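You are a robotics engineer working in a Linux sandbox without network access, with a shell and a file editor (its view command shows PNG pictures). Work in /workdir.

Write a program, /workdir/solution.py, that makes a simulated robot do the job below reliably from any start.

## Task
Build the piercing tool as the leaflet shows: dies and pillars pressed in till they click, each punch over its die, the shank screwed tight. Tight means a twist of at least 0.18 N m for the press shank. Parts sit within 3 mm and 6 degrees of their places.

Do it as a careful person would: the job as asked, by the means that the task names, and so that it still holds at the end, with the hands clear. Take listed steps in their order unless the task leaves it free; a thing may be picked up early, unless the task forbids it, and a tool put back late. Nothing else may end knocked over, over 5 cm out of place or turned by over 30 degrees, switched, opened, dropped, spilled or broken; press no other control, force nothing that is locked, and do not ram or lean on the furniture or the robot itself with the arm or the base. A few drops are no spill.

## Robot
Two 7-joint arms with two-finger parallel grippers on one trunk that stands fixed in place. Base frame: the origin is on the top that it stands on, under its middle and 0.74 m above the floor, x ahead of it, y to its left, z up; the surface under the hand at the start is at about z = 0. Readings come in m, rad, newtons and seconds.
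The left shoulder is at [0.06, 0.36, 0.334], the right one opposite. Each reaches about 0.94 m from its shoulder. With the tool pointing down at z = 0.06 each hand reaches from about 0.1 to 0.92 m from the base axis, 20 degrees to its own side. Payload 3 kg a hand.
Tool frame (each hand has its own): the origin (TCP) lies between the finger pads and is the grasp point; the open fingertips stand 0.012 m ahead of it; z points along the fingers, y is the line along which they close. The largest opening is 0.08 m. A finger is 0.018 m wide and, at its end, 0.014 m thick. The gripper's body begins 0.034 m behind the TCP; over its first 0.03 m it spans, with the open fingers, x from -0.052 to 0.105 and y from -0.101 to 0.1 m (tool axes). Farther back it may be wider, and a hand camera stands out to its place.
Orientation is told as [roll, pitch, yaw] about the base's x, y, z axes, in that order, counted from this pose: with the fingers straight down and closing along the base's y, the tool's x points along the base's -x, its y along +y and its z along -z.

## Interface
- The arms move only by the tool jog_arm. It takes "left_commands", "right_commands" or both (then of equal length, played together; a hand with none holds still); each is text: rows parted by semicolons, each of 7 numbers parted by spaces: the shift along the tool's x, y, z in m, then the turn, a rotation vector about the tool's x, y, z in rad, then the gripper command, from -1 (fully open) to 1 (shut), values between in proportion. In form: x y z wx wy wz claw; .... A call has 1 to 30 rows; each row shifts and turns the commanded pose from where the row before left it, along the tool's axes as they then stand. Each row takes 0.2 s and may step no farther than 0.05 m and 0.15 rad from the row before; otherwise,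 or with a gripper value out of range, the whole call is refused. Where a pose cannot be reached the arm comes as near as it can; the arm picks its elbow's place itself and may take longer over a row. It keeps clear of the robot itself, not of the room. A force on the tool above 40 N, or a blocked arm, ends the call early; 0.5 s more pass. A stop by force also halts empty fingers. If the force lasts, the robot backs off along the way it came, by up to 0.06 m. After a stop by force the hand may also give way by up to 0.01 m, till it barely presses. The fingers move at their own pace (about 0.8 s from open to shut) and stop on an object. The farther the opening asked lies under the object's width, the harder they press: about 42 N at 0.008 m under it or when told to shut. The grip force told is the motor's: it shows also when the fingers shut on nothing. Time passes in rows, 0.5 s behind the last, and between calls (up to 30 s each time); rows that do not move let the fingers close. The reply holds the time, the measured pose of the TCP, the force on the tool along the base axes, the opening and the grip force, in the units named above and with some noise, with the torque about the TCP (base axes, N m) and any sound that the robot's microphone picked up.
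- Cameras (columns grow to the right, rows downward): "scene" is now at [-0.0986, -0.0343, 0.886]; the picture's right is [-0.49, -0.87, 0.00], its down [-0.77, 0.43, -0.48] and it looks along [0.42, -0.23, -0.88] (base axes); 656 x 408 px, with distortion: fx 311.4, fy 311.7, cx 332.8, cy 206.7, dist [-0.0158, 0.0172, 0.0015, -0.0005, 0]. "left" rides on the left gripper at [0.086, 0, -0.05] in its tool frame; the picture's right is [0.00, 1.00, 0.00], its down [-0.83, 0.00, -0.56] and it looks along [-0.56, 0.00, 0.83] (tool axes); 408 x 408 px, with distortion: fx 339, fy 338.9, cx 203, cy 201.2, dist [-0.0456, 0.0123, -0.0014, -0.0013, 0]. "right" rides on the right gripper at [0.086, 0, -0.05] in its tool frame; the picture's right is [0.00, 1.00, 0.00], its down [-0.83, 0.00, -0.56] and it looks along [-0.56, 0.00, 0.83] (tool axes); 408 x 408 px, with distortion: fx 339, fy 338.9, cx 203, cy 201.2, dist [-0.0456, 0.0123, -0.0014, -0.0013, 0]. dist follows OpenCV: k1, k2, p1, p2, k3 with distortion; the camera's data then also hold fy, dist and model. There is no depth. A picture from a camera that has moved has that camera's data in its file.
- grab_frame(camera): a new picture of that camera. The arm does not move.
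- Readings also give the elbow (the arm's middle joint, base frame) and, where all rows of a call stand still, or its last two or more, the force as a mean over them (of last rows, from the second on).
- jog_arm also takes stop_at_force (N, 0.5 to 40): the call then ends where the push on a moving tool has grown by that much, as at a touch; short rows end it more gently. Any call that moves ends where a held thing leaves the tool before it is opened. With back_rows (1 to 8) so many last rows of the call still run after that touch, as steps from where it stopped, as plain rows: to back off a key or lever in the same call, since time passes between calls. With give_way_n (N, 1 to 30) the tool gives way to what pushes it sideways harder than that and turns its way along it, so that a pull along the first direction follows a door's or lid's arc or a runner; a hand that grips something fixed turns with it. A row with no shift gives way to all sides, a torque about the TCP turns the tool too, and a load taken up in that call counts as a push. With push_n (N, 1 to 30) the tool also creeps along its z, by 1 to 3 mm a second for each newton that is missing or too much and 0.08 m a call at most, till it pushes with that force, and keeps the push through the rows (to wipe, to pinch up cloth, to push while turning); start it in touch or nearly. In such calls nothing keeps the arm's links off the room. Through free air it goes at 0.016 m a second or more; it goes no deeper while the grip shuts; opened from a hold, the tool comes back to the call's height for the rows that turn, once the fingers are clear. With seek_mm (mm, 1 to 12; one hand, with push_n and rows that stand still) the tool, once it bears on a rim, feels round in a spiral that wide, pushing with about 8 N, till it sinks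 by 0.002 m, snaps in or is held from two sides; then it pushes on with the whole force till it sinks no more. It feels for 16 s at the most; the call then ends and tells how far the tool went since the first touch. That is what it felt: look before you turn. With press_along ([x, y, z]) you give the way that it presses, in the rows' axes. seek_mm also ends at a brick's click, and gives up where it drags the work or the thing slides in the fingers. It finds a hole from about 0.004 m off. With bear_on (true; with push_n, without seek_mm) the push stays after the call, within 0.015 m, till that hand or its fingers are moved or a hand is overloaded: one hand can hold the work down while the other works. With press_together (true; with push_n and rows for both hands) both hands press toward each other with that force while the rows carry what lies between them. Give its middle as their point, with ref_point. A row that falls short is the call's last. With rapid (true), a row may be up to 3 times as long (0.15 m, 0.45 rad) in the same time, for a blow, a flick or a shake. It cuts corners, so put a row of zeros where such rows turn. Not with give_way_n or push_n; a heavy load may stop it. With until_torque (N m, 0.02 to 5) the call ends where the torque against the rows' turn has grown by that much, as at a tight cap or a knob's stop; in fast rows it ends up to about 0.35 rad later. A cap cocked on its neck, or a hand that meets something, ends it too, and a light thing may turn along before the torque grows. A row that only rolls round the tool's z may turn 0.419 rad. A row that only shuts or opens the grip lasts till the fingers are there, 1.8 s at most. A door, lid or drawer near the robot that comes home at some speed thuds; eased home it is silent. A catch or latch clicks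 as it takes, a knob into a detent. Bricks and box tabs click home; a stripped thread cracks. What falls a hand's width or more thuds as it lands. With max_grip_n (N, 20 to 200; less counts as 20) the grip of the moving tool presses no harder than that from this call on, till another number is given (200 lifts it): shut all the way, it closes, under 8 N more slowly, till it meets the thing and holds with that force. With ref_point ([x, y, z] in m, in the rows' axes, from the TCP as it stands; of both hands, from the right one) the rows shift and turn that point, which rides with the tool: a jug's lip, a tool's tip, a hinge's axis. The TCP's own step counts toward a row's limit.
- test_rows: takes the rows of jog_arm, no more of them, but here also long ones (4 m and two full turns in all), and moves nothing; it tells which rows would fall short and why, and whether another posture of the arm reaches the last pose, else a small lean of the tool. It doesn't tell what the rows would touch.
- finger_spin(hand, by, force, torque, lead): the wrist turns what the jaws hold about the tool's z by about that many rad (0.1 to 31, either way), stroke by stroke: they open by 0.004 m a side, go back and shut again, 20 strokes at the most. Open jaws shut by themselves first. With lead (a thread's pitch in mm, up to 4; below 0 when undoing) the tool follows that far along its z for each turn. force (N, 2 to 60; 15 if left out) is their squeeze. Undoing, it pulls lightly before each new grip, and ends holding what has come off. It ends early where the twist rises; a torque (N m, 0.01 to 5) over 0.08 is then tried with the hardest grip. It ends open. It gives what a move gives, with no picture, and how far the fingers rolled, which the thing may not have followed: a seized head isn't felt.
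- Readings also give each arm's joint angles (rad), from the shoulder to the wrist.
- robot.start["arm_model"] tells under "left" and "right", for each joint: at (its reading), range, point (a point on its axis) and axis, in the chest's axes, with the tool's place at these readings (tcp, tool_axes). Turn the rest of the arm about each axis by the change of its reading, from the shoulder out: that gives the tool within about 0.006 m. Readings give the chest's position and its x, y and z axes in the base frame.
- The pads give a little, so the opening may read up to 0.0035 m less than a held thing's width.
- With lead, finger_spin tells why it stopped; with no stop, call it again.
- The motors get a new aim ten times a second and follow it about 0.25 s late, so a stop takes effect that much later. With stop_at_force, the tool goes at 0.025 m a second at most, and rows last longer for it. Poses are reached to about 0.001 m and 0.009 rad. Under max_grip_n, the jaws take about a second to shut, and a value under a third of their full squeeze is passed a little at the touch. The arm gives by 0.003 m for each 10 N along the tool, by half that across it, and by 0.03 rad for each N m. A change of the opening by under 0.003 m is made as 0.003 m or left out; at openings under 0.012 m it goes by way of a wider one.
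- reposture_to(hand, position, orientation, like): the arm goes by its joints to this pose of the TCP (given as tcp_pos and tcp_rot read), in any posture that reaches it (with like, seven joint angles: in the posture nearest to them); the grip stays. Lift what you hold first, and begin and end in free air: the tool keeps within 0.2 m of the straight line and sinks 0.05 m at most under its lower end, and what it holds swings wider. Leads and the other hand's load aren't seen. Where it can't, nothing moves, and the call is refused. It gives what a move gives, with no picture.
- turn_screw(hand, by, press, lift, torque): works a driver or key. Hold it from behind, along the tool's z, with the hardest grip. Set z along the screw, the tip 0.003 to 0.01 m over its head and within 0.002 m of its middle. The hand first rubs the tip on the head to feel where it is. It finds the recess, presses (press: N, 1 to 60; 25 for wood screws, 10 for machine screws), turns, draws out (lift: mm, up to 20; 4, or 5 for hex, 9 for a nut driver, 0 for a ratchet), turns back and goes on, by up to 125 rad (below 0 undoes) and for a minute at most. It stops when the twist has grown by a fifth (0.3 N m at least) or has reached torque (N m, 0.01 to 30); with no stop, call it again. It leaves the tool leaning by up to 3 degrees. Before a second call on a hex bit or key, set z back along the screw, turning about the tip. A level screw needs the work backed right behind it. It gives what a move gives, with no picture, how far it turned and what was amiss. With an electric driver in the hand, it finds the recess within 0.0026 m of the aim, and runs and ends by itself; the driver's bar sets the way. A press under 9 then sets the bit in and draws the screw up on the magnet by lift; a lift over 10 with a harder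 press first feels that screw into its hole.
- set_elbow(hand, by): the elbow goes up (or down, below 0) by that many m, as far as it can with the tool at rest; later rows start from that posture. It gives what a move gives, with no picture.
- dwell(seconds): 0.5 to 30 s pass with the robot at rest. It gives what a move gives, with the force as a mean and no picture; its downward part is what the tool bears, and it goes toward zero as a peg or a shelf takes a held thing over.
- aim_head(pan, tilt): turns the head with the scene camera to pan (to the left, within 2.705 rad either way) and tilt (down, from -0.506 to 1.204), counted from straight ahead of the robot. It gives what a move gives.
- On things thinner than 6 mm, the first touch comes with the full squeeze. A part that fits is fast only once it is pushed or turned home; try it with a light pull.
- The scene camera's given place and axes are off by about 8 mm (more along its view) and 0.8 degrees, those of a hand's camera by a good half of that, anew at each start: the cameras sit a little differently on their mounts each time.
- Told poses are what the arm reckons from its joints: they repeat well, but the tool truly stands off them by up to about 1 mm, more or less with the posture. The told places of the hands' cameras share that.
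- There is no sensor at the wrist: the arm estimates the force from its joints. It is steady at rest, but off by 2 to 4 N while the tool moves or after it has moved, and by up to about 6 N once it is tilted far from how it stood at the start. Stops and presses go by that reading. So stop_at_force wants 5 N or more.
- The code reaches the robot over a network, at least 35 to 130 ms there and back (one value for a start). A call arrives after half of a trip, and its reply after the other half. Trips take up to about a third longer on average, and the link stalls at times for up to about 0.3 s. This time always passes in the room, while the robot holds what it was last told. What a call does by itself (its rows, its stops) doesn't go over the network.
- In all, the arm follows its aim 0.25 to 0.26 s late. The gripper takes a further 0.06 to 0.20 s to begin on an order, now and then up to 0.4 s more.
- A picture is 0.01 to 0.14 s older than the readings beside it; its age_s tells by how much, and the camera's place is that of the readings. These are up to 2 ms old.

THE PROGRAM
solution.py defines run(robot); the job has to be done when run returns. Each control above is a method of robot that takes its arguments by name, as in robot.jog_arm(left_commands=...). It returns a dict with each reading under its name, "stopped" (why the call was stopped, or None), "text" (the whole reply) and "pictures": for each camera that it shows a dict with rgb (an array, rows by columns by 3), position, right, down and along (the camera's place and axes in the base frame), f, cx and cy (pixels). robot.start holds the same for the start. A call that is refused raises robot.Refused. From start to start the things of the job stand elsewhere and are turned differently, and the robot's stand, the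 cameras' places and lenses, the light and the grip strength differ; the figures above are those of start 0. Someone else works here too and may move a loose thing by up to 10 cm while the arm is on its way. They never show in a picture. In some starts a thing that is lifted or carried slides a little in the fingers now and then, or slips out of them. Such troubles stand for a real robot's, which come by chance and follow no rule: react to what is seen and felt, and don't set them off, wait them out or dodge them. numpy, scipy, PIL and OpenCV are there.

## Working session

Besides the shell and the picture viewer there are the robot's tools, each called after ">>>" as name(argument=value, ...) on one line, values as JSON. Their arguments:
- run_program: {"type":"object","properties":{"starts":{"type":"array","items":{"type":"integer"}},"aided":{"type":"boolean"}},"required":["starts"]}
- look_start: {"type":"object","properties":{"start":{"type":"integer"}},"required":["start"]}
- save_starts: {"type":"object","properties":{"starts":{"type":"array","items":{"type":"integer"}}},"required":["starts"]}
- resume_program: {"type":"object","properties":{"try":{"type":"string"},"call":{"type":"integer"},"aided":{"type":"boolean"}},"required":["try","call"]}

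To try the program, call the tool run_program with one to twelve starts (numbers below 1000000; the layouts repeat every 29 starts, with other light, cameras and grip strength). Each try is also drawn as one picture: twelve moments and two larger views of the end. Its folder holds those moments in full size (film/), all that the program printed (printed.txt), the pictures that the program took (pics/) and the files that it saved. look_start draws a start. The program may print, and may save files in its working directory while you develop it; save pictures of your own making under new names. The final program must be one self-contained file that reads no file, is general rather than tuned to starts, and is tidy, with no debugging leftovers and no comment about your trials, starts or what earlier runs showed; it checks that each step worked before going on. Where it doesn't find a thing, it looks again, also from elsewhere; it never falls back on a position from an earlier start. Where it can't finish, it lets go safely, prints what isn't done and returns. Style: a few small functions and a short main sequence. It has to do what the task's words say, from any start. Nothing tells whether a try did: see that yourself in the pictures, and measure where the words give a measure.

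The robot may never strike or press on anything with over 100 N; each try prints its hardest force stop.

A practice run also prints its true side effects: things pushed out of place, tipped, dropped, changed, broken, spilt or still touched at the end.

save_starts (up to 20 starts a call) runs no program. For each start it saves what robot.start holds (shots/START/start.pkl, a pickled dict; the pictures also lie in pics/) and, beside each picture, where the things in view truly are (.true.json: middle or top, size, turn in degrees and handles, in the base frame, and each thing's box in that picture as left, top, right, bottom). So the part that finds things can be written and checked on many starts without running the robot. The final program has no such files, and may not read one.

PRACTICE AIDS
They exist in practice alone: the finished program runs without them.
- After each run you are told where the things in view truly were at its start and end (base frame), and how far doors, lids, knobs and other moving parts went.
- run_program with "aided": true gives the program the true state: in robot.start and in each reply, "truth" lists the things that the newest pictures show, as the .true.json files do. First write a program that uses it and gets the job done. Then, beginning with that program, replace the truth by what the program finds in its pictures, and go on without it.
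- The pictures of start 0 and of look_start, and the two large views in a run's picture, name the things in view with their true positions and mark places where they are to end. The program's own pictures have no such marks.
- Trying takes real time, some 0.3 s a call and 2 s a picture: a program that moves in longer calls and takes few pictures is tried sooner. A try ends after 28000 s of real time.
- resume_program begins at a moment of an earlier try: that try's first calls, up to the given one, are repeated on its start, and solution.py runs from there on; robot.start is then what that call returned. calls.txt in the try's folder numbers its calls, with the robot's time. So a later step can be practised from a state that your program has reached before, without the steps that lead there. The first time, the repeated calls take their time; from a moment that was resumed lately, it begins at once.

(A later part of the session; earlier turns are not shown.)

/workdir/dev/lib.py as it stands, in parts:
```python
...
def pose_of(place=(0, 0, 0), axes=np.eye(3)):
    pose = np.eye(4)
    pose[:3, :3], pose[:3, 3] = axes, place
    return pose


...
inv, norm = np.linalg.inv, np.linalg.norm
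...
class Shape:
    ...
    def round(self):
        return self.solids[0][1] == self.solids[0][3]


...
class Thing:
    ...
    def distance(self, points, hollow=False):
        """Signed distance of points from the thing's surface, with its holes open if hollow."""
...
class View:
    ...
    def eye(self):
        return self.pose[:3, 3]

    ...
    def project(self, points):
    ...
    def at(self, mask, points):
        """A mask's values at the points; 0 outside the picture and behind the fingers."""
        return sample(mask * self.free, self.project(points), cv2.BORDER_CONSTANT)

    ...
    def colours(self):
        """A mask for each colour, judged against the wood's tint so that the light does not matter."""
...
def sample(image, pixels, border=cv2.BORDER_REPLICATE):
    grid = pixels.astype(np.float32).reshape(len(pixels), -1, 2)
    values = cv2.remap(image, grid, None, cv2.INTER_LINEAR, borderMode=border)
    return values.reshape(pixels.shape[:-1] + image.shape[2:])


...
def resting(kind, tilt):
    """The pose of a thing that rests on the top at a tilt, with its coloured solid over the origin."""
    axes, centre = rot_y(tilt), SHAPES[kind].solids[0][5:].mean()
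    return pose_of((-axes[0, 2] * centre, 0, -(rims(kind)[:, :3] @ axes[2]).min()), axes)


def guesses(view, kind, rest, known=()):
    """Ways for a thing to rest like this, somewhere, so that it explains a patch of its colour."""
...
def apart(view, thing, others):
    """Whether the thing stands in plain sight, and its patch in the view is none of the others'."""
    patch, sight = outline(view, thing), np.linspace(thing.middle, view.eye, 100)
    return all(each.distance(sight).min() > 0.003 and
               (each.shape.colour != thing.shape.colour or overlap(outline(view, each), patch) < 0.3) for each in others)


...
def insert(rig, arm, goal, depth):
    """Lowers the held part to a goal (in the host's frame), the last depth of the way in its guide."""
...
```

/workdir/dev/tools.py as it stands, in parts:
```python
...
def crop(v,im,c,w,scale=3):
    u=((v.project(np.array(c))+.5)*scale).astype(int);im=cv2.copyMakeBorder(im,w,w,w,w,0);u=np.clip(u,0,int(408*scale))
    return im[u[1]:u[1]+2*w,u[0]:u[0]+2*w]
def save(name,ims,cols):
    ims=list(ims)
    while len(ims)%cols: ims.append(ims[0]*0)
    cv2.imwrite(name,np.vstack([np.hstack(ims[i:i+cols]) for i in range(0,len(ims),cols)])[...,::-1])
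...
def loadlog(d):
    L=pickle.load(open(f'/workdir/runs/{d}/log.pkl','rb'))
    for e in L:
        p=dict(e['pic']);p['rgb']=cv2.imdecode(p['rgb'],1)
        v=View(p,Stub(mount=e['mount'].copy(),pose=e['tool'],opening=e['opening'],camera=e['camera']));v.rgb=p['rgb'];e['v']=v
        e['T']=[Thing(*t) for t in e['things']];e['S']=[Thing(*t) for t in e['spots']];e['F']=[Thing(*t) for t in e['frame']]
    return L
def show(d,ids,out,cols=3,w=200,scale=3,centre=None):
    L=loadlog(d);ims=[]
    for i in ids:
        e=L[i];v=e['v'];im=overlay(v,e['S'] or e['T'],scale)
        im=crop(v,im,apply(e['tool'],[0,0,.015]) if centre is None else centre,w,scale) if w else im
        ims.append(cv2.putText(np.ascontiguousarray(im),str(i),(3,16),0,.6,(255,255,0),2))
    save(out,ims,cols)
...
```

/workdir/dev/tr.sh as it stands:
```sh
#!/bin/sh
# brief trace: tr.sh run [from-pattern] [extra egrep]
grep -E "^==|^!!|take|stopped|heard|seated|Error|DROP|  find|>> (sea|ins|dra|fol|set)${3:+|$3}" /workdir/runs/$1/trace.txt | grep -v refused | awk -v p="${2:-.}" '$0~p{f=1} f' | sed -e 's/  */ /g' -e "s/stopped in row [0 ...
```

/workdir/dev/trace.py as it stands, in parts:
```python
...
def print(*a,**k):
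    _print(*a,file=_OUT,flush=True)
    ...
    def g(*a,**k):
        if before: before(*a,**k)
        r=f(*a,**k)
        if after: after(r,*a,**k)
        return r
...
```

```bash
cd /workdir; sh dev/tr.sh 030_start2 "== small die" | head -34; echo; sh dev/tr.sh 030_start11 | head -80
```

```text
== small die 16 call 122 cpu49
 take right small die [518.3 176.1 0 ] slant -0.50 cost 1.9+1.5
!! #139 the small die slipped out
 >> search #139
 find [('small die', 0.41, [65, 287, 9.0], 90)]
 >> inspect #142
 find [('small die', 0.49, [64, 268, 9.0], 90)]
 >> inspect #145
 find [('small die', 0.49, [64, 268, 9.0], 90)]
 >> inspect #148
 find [('small die', 0.49, [82, 433, 5.0], 43), ('small die', 0.42, [63, 268, 9.0], 90)]
 >> inspect #151
 find [('small die', 0.64, [433, 31, 9.0], 90), ('small die', 0.42, [74, 449, 9.0], 90), ('small die', 0.41, [57, 283, 9.0], 90)]
 >> inspect #197
 find [('holder', 0.64, [533, 329, 0.0], 0)]
 find [('spring', 0.75, [438, 138, 0.0], 0), ('spring', 0.74, [440, 403, 0.0], 0), ('punch plate', 0.69, [311, 6, 0.0], 0), ('smal
 >> inspect #203
!! #210 the small die is nowhere to be seen
 >> search #210
 find [('small die', 0.73, [421, 18, 9.0], 90)]
 >> inspect #213
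 find [('small die', 0.67, [421, 18, 9.0], 90)]
 >> inspect #222
 find [('small die', 0.64, [422, 17, 9.0], 90)]
 find [('small die', 0.62, [435, 31, 9.0], 90)]
 >> inspect #235
 find [('small die', 0.6, [434, 31, 9.0], 90), ('small die', 0.49, [62, -285, 9.0], 90), ('small die', 0.41, [72, 270, 9.0], 90)]
 >> inspect #289
 find [('holder', 0.68, [533, 329, 0.0], 0)]
 find [('small punch', 0.75, [257, 426, 0.0], 0), ('spring', 0.73, [440, 403, 0.0], 0), ('spring', 0.72, [438, 138, 0.0], 0), ('pu
 >> inspect #289
!! #297 the small die is nowhere to be seen
 >> search #297
 find [('small die', 0.72, [421, 17, 9.0], 90)]

 find [('punch plate', 0.53, [410, -379, 0.0], 0), ('shoe', 0.46, [282, -504, 0.0], 0), ('holder', 0.41, [178, -78, 0.0], 0)]
 find [('holder', 0.76, [173, -71, 0.0], 0)]
 find [('large die', 0.85, [509, -318, 0.0], 0), ('spring', 0.85, [607, -342, 0.0], 0), ('shoe', 0.84, [285, -499, 0.0], 0), ('spr
== large die -16 call 51 cpu32
 take right large die [ 509.1 -318.3 0 ] slant 0.50 cost 1.4+2.3
 #97 jog r t186 [ 290.7 -484.7 41.6] F [-0.8 0.2 1.1] w0.0 {'force'}
 #100 jog r t189 [ 290.7 -484.7 40.4] F [-0.7 -0.6 28.9] w0.0 {'heard': 'snap'}
== small die 16 call 101 cpu39
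 take right small die [ 306.9 -215.2 0 ] slant 0.50 cost 1.8+2.7
 #131 jog r t248 [ 278.9 -514.3 41.7] F [-1.1 0 1.7] w0.0 {'force'}
 #133 jog r t249 [ 278.7 -514.2 40.3] F [-1.5 0 18.6] w0.0 {'heard': 'snap'}
== pillar -52 call 134 cpu43
 take left pillar [158.8 -48.7 5. ] slant -0.50 cost 1.6+1.9
 #191 jog l t359 [ 306. -455.7 113.7] F [ 0.4 -1.3 0.7] w0.0 {'force'}
 #195 jog l t362 [ 306.5 -455.9 112.3] F [-1.7 1.7 20.5] w0.0 {'heard': 'snap'}
== pillar 52 call 196 cpu52
 take right pillar [131. -4.8 5. ] slant 0.50 cost 2.5+2.0
 #232 jog r t434 [ 264.6 -548.7 112. ] F [-1.6 -0.3 -0.4] w0.0 {'force'}
 #235 jog r t437 [ 265.3 -548.8 110.6] F [-3.3 5.1 24.1] w0.0 {'heard': 'snap'}
== collar -52 call 236 cpu57
 take left collar [ 482.4 -204.3 0 ] slant -0.50 cost 1.6+1.8
 seated 0.4
== collar 52 call 276 cpu68
 take right collar [ 520.5 -545.6 0 ] slant -0.25 cost 0.8+2.4
!! #290 the collar is not where it was
 >> search #291
 find [('collar', 0.82, [550, -628, 0.0], 0)]
 take right collar [ 550.1 -627.6 0 ] slant -0.25 cost 0.8+2.5
!! #306 the collar slipped out
 >> search #306
 find [('collar', 0.8, [543, -656, 0.0], 0)]
 take right collar [ 543.4 -655.6 0 ] slant 0.25 cost 0.7+2.6
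 seated -0.3
== stripper 0 call 334 cpu82
 take right stripper [ 377.2 -135.1 0 ] slant 0.00 cost 1.4+4.8
 seated 0.0
== spring -52 call 368 cpu90
 take right spring [ 607. -342. 0.] slant 0.50 cost 1.5+2.3
 seated 0.3
== spring 52 call 397 cpu101
 take right spring [ 161.2 -216.5 0 ] slant 1.00 cost 3.6+2.9
!! #411 the spring slipped out
 >> search #412
 find [('spring', 0.81, [89, -237, 13.0], 90)]
 >> inspect #418
 find [('spring', 0.8, [88, -237, 13.0], 90)]
!! #426 no hand can bring the spring to its place
!! #426 no hand can bring the spring to its place
!! #426 no hand can bring the spring to its place
!! #426 no hand can bring the spring to its place
!! #426 no hand can bring the spring to its place
!! #426 no hand can bring the spring to its place
!! #426 no hand can bring the spring to its place
!! #426 no hand can bring the spring to its place
!! #426 no hand can bring the spring to its place
!! #426 no hand can bring the spring to its place
!! #426 no hand can bring the spring to its place
!! #426 no hand can bring the spring to its place
!! #426 no hand can bring the spring to its place
!! #426 no hand can bring the spring to its place
!! #426 the spring could not be built in
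```

```bash
cd /workdir; sh dev/tr.sh 030_start25 | head -110
```

```text
 find [('punch plate', 0.61, [572, -410, 0.0], 0), ('holder', 0.58, [110, -114, 0.0], 0), ('shoe', 0.44, [241, -385, -0.0], 0)]
 find [('holder', 0.75, [114, -114, 0.0], 0)]
 find [('spring', 0.82, [230, -273, 0.0], 0), ('large die', 0.79, [263, 75, 0.0], 0), ('spring', 0.78, [559, -268, 0.0], 0), ('pun
== large die -16 call 50 cpu28
 take left large die [262.7 75. 0 ] slant -0.50 cost 1.9+1.8
 #107 jog l t223 [ 257.1 -381.9 41.7] F [1.7 0.2 2. ] w0.0 {'force'}
 #112 jog l t228 [ 256.9 -381.3 40.5] F [-0.7 3.4 29.6] w0.0 {'heard': 'snap'}
== small die 16 call 113 cpu35
 take left small die [184.2 111.8 0 ] slant -0.50 cost 2.0+3.5
!! #127 the small die is not where it was
 >> search #128
 find [('small die', 0.81, [128, 125, 0.0], 0)]
 take right small die [128.2 125.3 0 ] slant 1.00 cost 3.1+4.5
 #178 jog r t352 [ 229.3 -396.3 43.7] F [-0.7 -0.5 1.3] w16.2 foot [ 229.6 -396.4 17.4] {'force'}
 #199 jog l t402 [ 227. -397.2 43.5] F [ 0 -0.1 2.1] w0.0 {'force'}
 #203 jog l t405 [ 227. -397.2 42.4] F [-1.9 4.5 24.9] w0.0 {'heard': 'snap'}
== pillar -52 call 204 cpu50
 take left pillar [ 88.2 -110.1 5. ] slant -0.25 cost 1.1+0.9
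 #240 jog l t478 [ 288.3 -364.3 111.8] F [ 0.1 -1.6 2.4] w0.0 {'force'}
 #245 jog l t483 [ 288.4 -365.9 110.6] F [ 1.2 -0.3 0.9] w0.0 {'the force on the tool passed its limit at 40 N (the readings are f
== pillar 52 call 246 cpu55
 take left pillar [ 36.7 -102.9 5. ] slant -0.50 cost 3.5+6.9
!! #280 the shoe is not where it was
 >> set_down #280
 >> follow_tool #289
 take right pillar [ 440. -160. 0.] slant 1.00 cost 3.0+5.4
!! #309 there is no way for the right arm
 >> set_down #309
 #316 jog r t680 [ 480.1 -519.4 90.3] F [-1.7 1.1 -0.2] w15.0 foot [ 480.6 -519.9 0.5] {'force'}
 take right pillar [ 480. -520. 0.] slant 1.00 cost 2.6+5.4
 #354 jog l t749 [ 198.4 -415.6 114.5] F [0.9 1.2 2. ] w0.0 {'force'}
 #357 jog l t751 [ 200.1 -416.7 113.2] F [ 0.6 3.5 17.2] w0.0 {'heard': 'snap'}
== collar -52 call 358 cpu117
 take left collar [ 401.1 -427.2 0 ] slant 0.50 cost 1.7+1.6
 seated -0.1
== collar 52 call 389 cpu126
 take right collar [ 300.7 -542.5 0 ] slant 0.75 cost 2.0+6.5
 seated inf
 >> search #413
 find [('holder', 0.67, [115, -113, 0.0], 0)]
 find [('spring', 0.74, [231, -274, 0.0], 0), ('punch plate', 0.73, [574, -415, 0.0], 0), ('spring', 0.7, [561, -270, 0.0], 0), ('
!! #467 the collar is nowhere to be seen
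 seated inf
 >> search #467
 find [('holder', 0.68, [115, -113, -0.0], 0)]
 find [('punch plate', 0.71, [573, -415, 0.0], 0), ('spring', 0.7, [560, -269, 0.0], 0), ('spring', 0.7, [231, -274, 0.0], 0), ('s
!! #522 the collar is nowhere to be seen
 seated inf
 >> search #522
 find [('holder', 0.64, [114, -113, 0.0], 0)]
 find [('punch plate', 0.73, [573, -415, 0.0], 0), ('spring', 0.66, [560, -269, 0.0], 0), ('spring', 0.64, [230, -273, 0.0], 0), (
!! #580 the collar is nowhere to be seen
 seated inf
 >> search #580
 find [('holder', 0.68, [115, -114, 0.0], 0)]
 find [('spring', 0.7, [231, -274, 0.0], 0), ('punch plate', 0.66, [574, -415, 0.0], 0), ('spring', 0.64, [560, -269, 0.0], 0), ('
!! #640 the collar is nowhere to be seen
 seated inf
 >> search #640
 find [('holder', 0.7, [115, -114, 0.0], 0)]
 find [('punch plate', 0.76, [574, -415, 0.0], 0), ('spring', 0.71, [560, -270, 0.0], 0), ('spring', 0.68, [230, -274, 0.0], 0), (
!! #697 the collar is nowhere to be seen
 seated inf
 >> search #697
 find [('holder', 0.63, [115, -114, 0.0], 0)]
 find [('punch plate', 0.75, [574, -416, -0.0], 0), ('spring', 0.74, [231, -274, 0.0], 0), ('spring', 0.72, [561, -270, 0.0], 0), 
!! #758 the collar is nowhere to be seen
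 seated inf
 >> search #758
 find [('holder', 0.69, [115, -114, -0.0], 0)]
 find [('punch plate', 0.78, [573, -415, 0.0], 0), ('spring', 0.76, [560, -269, 0.0], 0), ('spring', 0.75, [230, -274, 0.0], 0), (
!! #818 the collar is nowhere to be seen
 seated inf
 >> search #818
 find [('holder', 0.68, [115, -113, 0.0], 0)]
 find [('spring', 0.7, [231, -273, 0.0], 0), ('punch plate', 0.64, [574, -415, 0.0], 0), ('spring', 0.61, [561, -268, 0.0], 0), ('
!! #879 the collar is nowhere to be seen
 seated inf
 >> search #879
 find [('holder', 0.69, [115, -113, 0.0], 0)]
 find [('punch plate', 0.73, [574, -416, -0.0], 0), ('spring', 0.71, [561, -269, 0.0], 0), ('small punch', 0.64, [351, -111, 0.0],
!! #944 the collar is nowhere to be seen
 seated inf
 >> search #944
 find [('holder', 0.67, [115, -114, -0.0], 0)]
 find [('spring', 0.74, [561, -269, 0.0], 0), ('spring', 0.7, [231, -274, 0.0], 0), ('punch plate', 0.68, [575, -415, 0.0], 0), ('
!! #1004 the collar is nowhere to be seen
 seated inf
 >> search #1004
 find [('holder', 0.66, [115, -114, -0.0], 0)]
 find [('spring', 0.75, [561, -269, 0.0], 0), ('spring', 0.71, [231, -274, 0.0], 0), ('punch plate', 0.68, [575, -415, 0.0], 0), (
!! #1064 the collar is nowhere to be seen
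 seated inf
 >> search #1064
 find [('holder', 0.57, [114, -113, 0.0], 0)]
 find [('spring', 0.69, [562, -269, 0.0], 0), ('punch plate', 0.69, [575, -415, 0.0], 0), ('spring', 0.66, [231, -274, 0.0], 0), (
!! #1116 the collar is nowhere to be seen
 seated inf
 >> search #1116
!! #1132 the right arm did not get through
 find [('holder', 0.68, [115, -113, 0.0], 0)]
 find [('spring', 0.72, [231, -273, 0.0], 0), ('small punch', 0.68, [351, -111, 0.0], 0), ('spring', 0.65, [560, -269, 0.0], 0), (
!! #1178 the collar is nowhere to be seen
 seated inf
 >> search #1178
 find [('holder', 0.68, [115, -113, 0.0], 0)]
 find [('punch plate', 0.68, [574, -415, 0.0], 0), ('spring', 0.63, [560, -269, 0.0], 0), ('spring', 0.61, [230, -273, 0.0], 0), (
!! #1240 the collar is nowhere to be seen
 seated inf
 >> search #1240
```

```bash
cd /workdir; t() { awk -v a="$2" -v b="$3" '$0~a{f=1} f{print} f&&$0~b{exit}' runs/$1/trace.txt | sed -e 's/  */ /g' | cut -c1-${4:-130}; }; t 030_start2 "#210 the small" "inspect #235"; echo; t 030_start25 "== collar 52" "search #413"; echo;  t 030_start25 "== pillar 52" "set_down #280" | tail -22
```

```text
!! #210 the small die is nowhere to be seen
small die: the small die is nowhere to be seen
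 >> search #210
 #211 rep r t398 [392.6 29.5 329.4] F [ 0.4 0.3 -1.7] w0.0 sl0.44 
 find [('small die', 0.73, [421.0, 18.0, 9.0], 90)]
 missing []
 >> inspect #213
 #214 rep r t403 [390.6 45.5 157.9] F [-0.3 1.1 0.6] w0.0 sl0.76 
 #217 rep r t408 [464.9 56.1 156.5] F [-1. -1.7 0. ] w0.0 sl0.62 
 #220 rep r t412 [396.4 112.9 328.9] F [ 0.3 -0.6 -1.2] w0.0 sl0.34 
 find [('small die', 0.67, [421.0, 18.0, 9.0], 90)]
 missing []
 >> inspect #222
 #223 rep r t417 [384.7 24.5 157.6] F [-0.5 1.5 -1.1] w0.0 sl0.44 
 #226 rep r t420 [395.7 32.6 152.5] F [-0.4 -0.8 0.1] w0.0 sl0.58 
 #227 rep r t423 [380.3 16.2 156.2] F [0.1 0. 0. ] w0.0 sl0.62 
 #230 rep r t427 [374.6 -19.8 329. ] F [-0.3 -2. 1.8] w0.0 sl1.14 
 find [('small die', 0.64, [422.0, 17.0, 9.0], 90)]
 missing ['small die']
 #233 rep r t432 [586.8 -15.6 329.2] F [-1. -1.5 2. ] w0.0 sl0.52 
 find [('small die', 0.62, [435.0, 31.0, 9.0], 90)]
 missing []
 >> inspect #235

== collar 52 call 389 cpu126
 take right collar [ 300.7 -542.5 0. ] slant 0.75 cost 2.0+6.5
 #390 jog r t838 [-414.3 -584.3 521.1] F [-0.2 3.5 -0.2] w40.2 sl0.27 
 #391 rep l t841 [593.7 -87.2 309.2] F [1. 0.3 0.3] w34.5 sl1.10 
 #392 rep l t842 [696.7 257.5 453.6] F [1.4 1.6 1.6] w34.5 sl1.14 
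 #393 rep l t845 [454.1 796.9 487.2] F [0. 0.3 1.9] w34.5 sl1.15 {'OFF': ([-0.43, 0.0, -0.39, 1.7, -0.04, 1.32, -0.06], [-0.9, 0.0
 #394 rep l t848 [-75.3 866.8 521. ] F [1.1 0.2 0.5] w34.5 sl1.12 
 #395 rep r t851 [ 6.3 -817.2 299.7] F [-0.3 1.7 -0.1] w40.2 sl0.93 {'OFF': ([-1.94, -0.0, 0.24, 2.11, 0.02, 1.41, 0.04], [-1.78, 
 #396 rep r t854 [ 300.4 -543.4 139.4] F [0.6 1.9 0.9] w40.2 sl0.52 
 spot v56 collar 0.60 [1.2 0.1 0. 0. 0. 0. ]
 #399 jog r t858 [ 301.7 -543.2 37.5] F [-1.5 3.5 1.4] w40.2 sl0.55 
 spot v57 collar 0.69 [0.1 0.3 0. 0. 0. 0. ]
 #402 jog r t861 [ 302.2 -543.1 19.3] F [0.2 1.2 0.1] w40.2 sl0.57 
 #403 jog r t862 [ 302.2 -543. 19.3] F [0.6 0.8 0.7] w24.9 sl0.57 
 #404 jog r t864 [ 301.9 -543. 42.6] F [-0.5 0.1 -1. ] w24.9 foot [ 301.3 -542.5 23.3] sl0.55 
 #405 jog r t866 [ 301.5 -542. 138.9] F [-0.9 2.9 0.7] w24.9 foot [ 300.9 -541.5 119.6] sl0.52 
 #406 rep r t868 [ 198.2 -416.6 140. ] F [-0.2 1.5 -0.2] w24.9 foot [ 197.6 -416.2 120.7] sl0.05 
 spot v58 collar 0.68 [-0.1 0.1 0.1 -0.3 -0.6 -0. ]
 spot v58 collar 0.68 [-0.1 0.1 0.3 -0.3 -2. 0. ]
 spot v58 collar 0.68 [-0.1 0.1 0.3 -0.4 -2.6 0. ]
 spot v58 collar 0.68 [-0.1 0.1 0.3 -0.3 -3.2 0. ]
 spot v58 shoe 0.70 [ -0.5 -0. -0.2 0. 0. -11.9]
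 #409 jog r t872 [ 198.4 -416.2 120.2] F [-1.7 1.1 1.6] w24.9 foot [ 197.7 -415.8 100.9] sl0.04 
 #410 jog r t878 [ 198.7 -416.7 92. ] F [-1.9 1.4 3.1] w24.9 foot [ 198. -416.3 72.7] sl0.05 
 #411 jog r t879 [ 198.8 -416.7 92. ] F [-1.8 1.1 3.4] w33.9 sl0.05 
 #412 jog r t881 [ 199. -416.8 112. ] F [-1.6 0.5 0.5] w33.9 sl0.04 
 #413 jog r t882 [ 198.8 -416.5 144.8] F [0. 2. 0.1] w33.9 sl0.05 
 seated inf
 >> search #413

 #266 jog l t533 [ 36.7 -103.7 91.4] F [ 0.8 0.7 -0.2] w15.3 sl0.61 
 #267 jog l t534 [ 36.5 -103.8 115.4] F [ 1.2 0.7 -1.7] w15.3 foot [ 36.8 -103.9 29. ] sl0.58 
 #268 jog l t537 [ 37.1 -103.6 209. ] F [ 2. -0.4 -0.1] w15.3 foot [ 37.3 -103.6 122.6] sl0.48 
!! #268 reposture_to was refused: it found no way there; nothing moved
 #269 rep l t544 [179.8 -51.2 256.8] F [ 1.1 0. -0.2] w15.3 foot [221.3 -48.4 181.1] sl0.81 
 #270 rep l t545 [284.7 43.2 304.5] F [ 0.5 -0.4 -2. ] w15.3 foot [352.6 71.6 259.3] sl0.74 
 #271 rep l t548 [586.9 420.6 529.8] F [ 0.6 0.5 -0.9] w15.3 foot [574.5 486. 474.7] sl1.06 
 #272 rep l t552 [ 60.5 884.4 520.7] F [ 0.7 0.3 -0.9] w15.3 foot [ 60.6 843.1 444.8] sl1.16 
 #273 rep r t554 [-199.6 -815.5 520.9] F [-1.2 1.9 -1. ] w26.4 sl0.88 
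 #274 rep r t556 [-414.1 -583.8 521.3] F [ 0.9 1.9 -1.7] w26.4 sl0.30 
 #275 rep l t560 [488.2 804.4 556.4] F [ 0.1 0.7 -1.2] w15.3 foot [457.4 795.9 476.1] sl0.81 
 #276 rep l t562 [745.8 430.4 589.1] F [ 0.5 -0.6 -0.2] w15.3 foot [736.9 452.2 506. ] sl0.46 
 #277 rep l t564 [ 669.5 -101.3 390.1] F [0.2 0.9 0. ] w15.3 foot [675.7 -83.1 305.9] sl0.43 
 #278 rep l t567 [ 198.7 -415.1 208.8] F [-0.1 0.7 0.2] w15.3 foot [ 198.6 -414.9 122.4] sl0.37 
 spot v41 pillar 0.58 [ -0.8 -0. -0.6 0.6 -14.3 0. ]
 spot v41 pillar 0.88 [ -0.7 0. 1.8 1.9 -46.1 0. ]
 spot v41 pillar 0.88 [ -0.6 0. 1.8 1.9 -48.9 0. ]
 spot v41 pillar 0.88 [ -0.5 0. 1.8 1.9 -49.1 0. ]
 spot v41 shoe 0.23 [-0.5 0.3 0. 0. -0. -4.2]
!! #280 the shoe is not where it was
pillar: the shoe is not where it was
 >> set_down #280
```

```bash
cd /workdir; cat > tmp/d4.py <<'E'
import sys;sys.path.insert(0,'/workdir/dev')
from tools import *
L=loadlog('030_start2');ims=[]
for i,e in enumerate(L):
    if 211<=e['call']<=229:
        v=e['v'];tr=[t for t in e['truth'] if t['name']=='small die button'];print(i,e['call'],tr and (tr[0]['centre'],tr[0]['tilt']))
        known=e['F']+[t for t in e['T'] if t.kind!='small die'];c=np.array([.426,.025,.009])
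        rest=resting('small die',1.571);G=guesses(v,'small die',rest,known)
        print('  guesses',[((g.middle*1e3).round().tolist(),apart(v,g,known)) for g in G if norm(g.middle-c)<.05])
        m=np.dstack([v.colours['grey']*255]*3).astype(np.uint8)
        ims+=[crop(v,cv2.resize(v.rgb,None,fx=3,fy=3),c,120),crop(v,cv2.resize(m,None,fx=3,fy=3),c,120)]
save('tmp/o.png',ims,6)
show('030_start25',[41],'tmp/o2.png',1,w=0,scale=2)
E
python3 tmp/d4.py
```

```text
47 213 ([0.426, 0.025, 0.009], 90)
  guesses [([424.0, 27.0, 9.0], True), ([424.0, 27.0, 9.0], True), ([424.0, 27.0, 9.0], True), ([424.0, 27.0, 9.0], True)]
48 216 ([0.426, 0.025, 0.009], 90)
  guesses []
49 219 ([0.426, 0.025, 0.009], 90)
  guesses []
50 222 ([0.426, 0.025, 0.009], 90)
  guesses []
51 225 ([0.426, 0.025, 0.009], 90)
  guesses []
52 229 ([0.426, 0.025, 0.009], 90)
  guesses []
```

View /workdir/tmp/o.png

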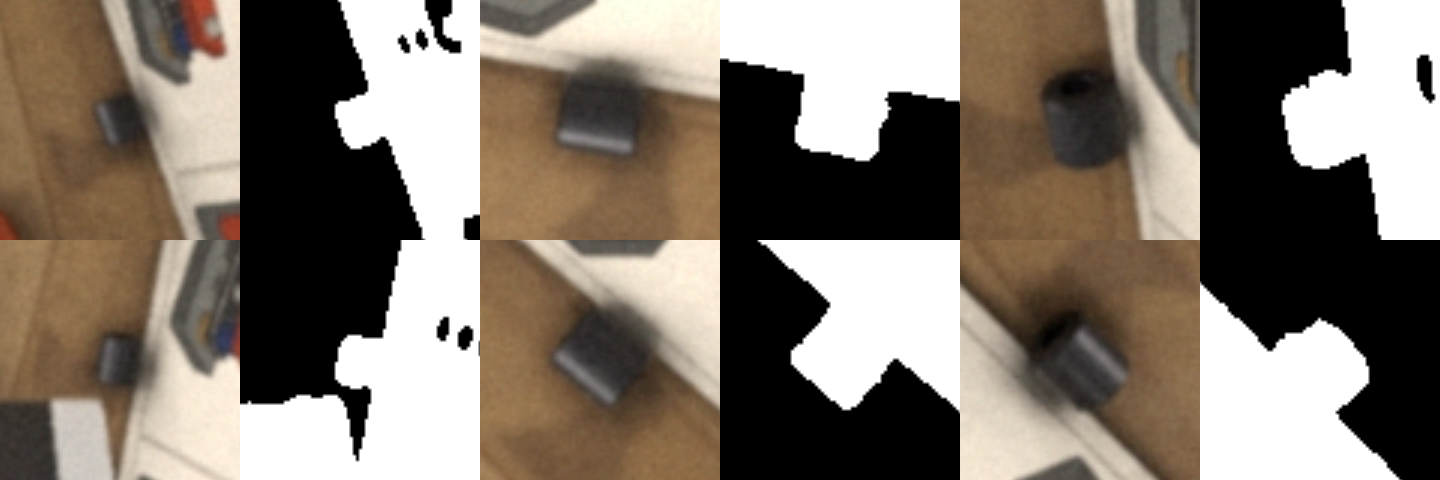

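View /workdir/tmp/o2.png

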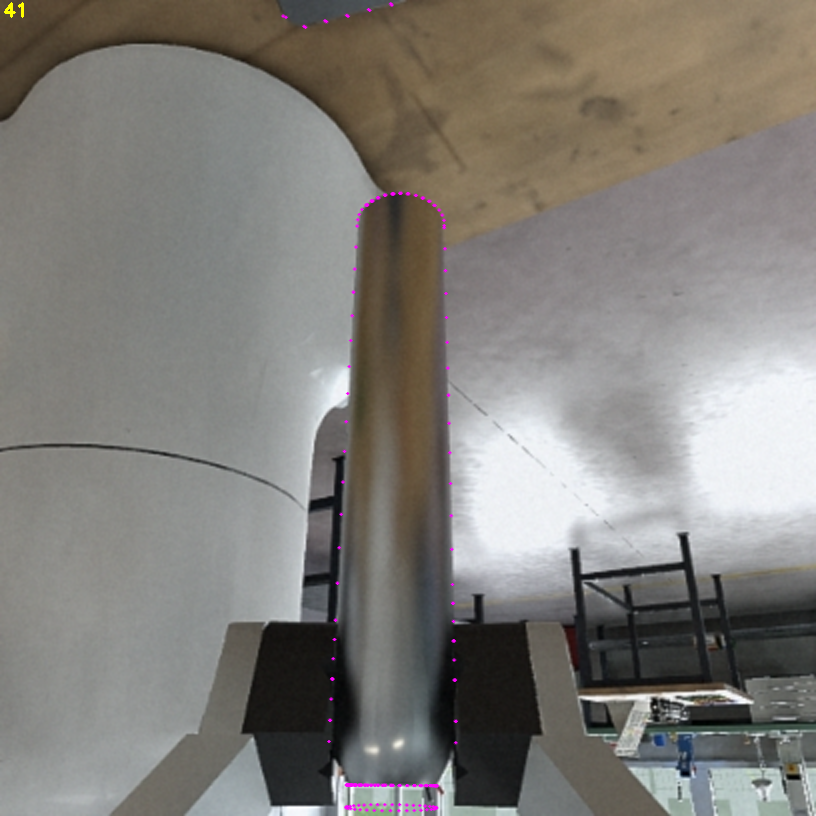

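```bash
cd /workdir; cat > tmp/d5.py <<'E'
import sys;sys.path.insert(0,'/workdir/dev')
from tools import *
ims=[]
def rect(v,c,z,h=.17,s=1500):
    n=int(2*h*s);g=np.linspace(-h,h,n);P=np.stack(np.meshgrid(c[0]+g,c[1]-g)+[np.full((n,n),z)] if isinstance(np.meshgrid(g,g),list) else [*np.meshgrid(c[0]+g,c[1]-g),np.full((n,n),z)],-1)
    im=sample(v.rgb,v.project(P),cv2.BORDER_CONSTANT).copy();b=Thing('arm base',pose_of((*c,0)));im[abs(b.distance(P*[1,1,0]+[0,0,.005]))<.0005]=(255,0,255)
    for k in range(-15,16,5):
        u=int((h+k*.01)*s);im[u,::6]=255;im[::6,u]=255
    return im
for run,c in(('030_start2',(.06,.36)),('030_start11',(.06,-.36))):
    L=loadlog(run);V=[e['v'] for e in L if not e['load'] and e['v'].at(1,np.array([[c[0],c[1]-.09*np.sign(c[1]),0],[c[0]+.08,c[1],0]])).min()>.9]
    V.sort(key=lambda v:norm(v.eye[:2]-[c[0]+.03,c[1]-.15*np.sign(c[1])])+.3*v.eye[2]);ims.append(rect(V[0],c,.005))
save('tmp/o.png',ims,2)
E
python3 tmp/d5.py
```

```text
(no output)
```

View /workdir/tmp/o.png

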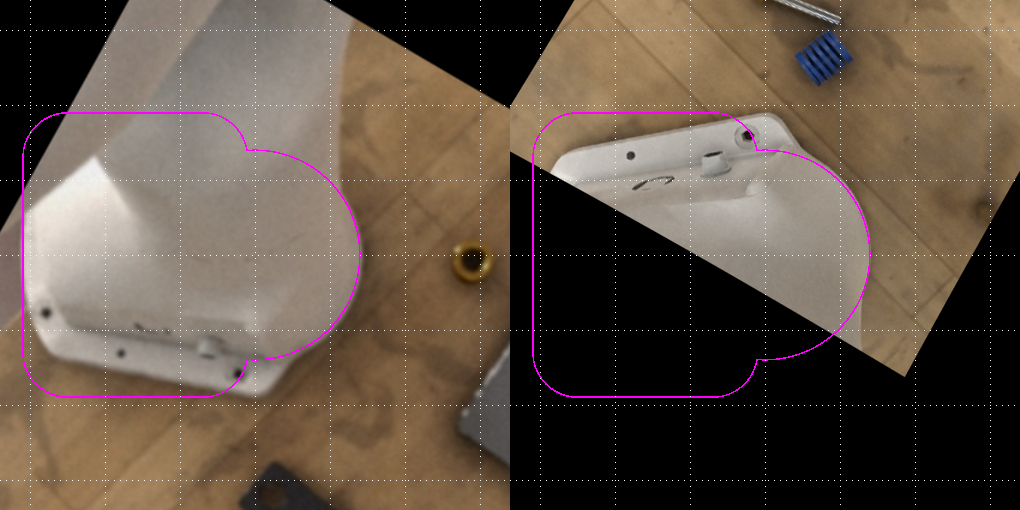

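```bash
cd /workdir; cat dev/exp_rows.py | head -50; ls runs/015_start23 runs/016*; ls tmp | tr '\n' ' '
```

```text
import pickle
def run(robot):
    rig=Rig(robot);rig.floor=0.12;out=[];dice=np.random.default_rng(1)
    for arm in rig.arms: rig.lift(arm,0.4)
    for arm in sorted(rig.arms, key=lambda arm: -abs(arm.pose[1, 3])): rig.park(arm, np.array([0.4, 0, 0]))
    rig.frame+=[Thing(k,np.array(p)) for k,p in [('leaflet', [[-0.7071, 0.3457, -0.6168, 0.6044], [-0.7071, -0.3457, 0.6168, 0.0536], [0.0, 0.8724, 0.4889, 0.133], [0.0, 0.0, 0.0, 1.0]]), ('far side', [[-0.7071, 0.7071, 0.0, 1.0923], [-0.7071, -0.7071, 0.0, -0.4343], [0.0, 0.0, 1.0, 0.0], [0.0, 0.0, 0.0, 1.0]])]]
    SHAPES['arm base'].berth=0
    for arm in rig.arms:
      s=np.sign(arm.shoulder[1])
      for name,c,angles in (('other',(.06,-.36*s),(-.6*s,1.7*s)),('own',(.06,.36*s),(-1.7*s,1.2*s))):
        n=0
        for _ in range(400):
            if n>=30: break
            th=dice.uniform(*sorted(angles));d=np.array([np.cos(th),np.sin(th),0]);slant=dice.choice([0,.25,.5,.75,1.])
            flip=dice.choice([0,np.pi]) if slant<.7 else 0
            A=rot_z(th+dice.uniform(-.7,.7))@rot_y(slant)@rot_z(flip)@DOWN
            P=pose_of(np.r_[c,.19]+.29*d,A)
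            cost,q=rig.stance(arm,[P,pose_of(-.1*d-UP*.16)@P])
            if cost>5: continue
            try: rig.go(arm,q)
            except Trouble as t: continue
            n+=1
            for z in (.02,.05):
                R=arm.pose[:3,:3];rows=[UP*(z-arm.pose[2,3])-.08*d]+[-d*.004]*29
                r=robot.test_rows(**{arm.name+'_commands':';'.join('%.5f %.5f %.5f 0 0 0 0'%tuple(v@R) for v in rows)})
                out.append((arm.name,name,arm.joints.copy(),arm.pose.copy(),rig.other(arm).joints.copy(),rows,r['text']))
    pickle.dump(out,open('rows.pkl','wb'));print(len(out))
runs/015_start23:
calls.txt
film.png
printed.txt
rows.pkl
solution.py

runs/016_start23:
calls.txt
film.png
printed.txt
rows.pkl
solution.py
_res.py a.png a1.py a2.py a3.py a4.py a5.py a6.py a7.py a8.py b.png bl0.pkl bl1.pkl bs0.pkl bs1.pkl c.png c8.py carry.py d1.py d2.py d3.py d4.py d5.py d6 f1.py f1.txt f2.py f6.txt fit6.pkl g1.py h1.py h2.py h3.py l2.py l3.py lay0.png lay1.png lf.py lib_copy.py list.py lp.py lp2.py lp3.py m0.png m1.png m2.png m3.png m4.png n1.py o.png o2.png p1.py p1.txt p10.py p11.py p2.py p2.txt p3.py p3.txt p4.py p5.py p6.py p7.py p8.py p9.py pa1.txt pa2.txt plot.py r5.py rowsfit.pkl slips.py sup.py survey.pkl t.py tf1.txt v1.py 
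```

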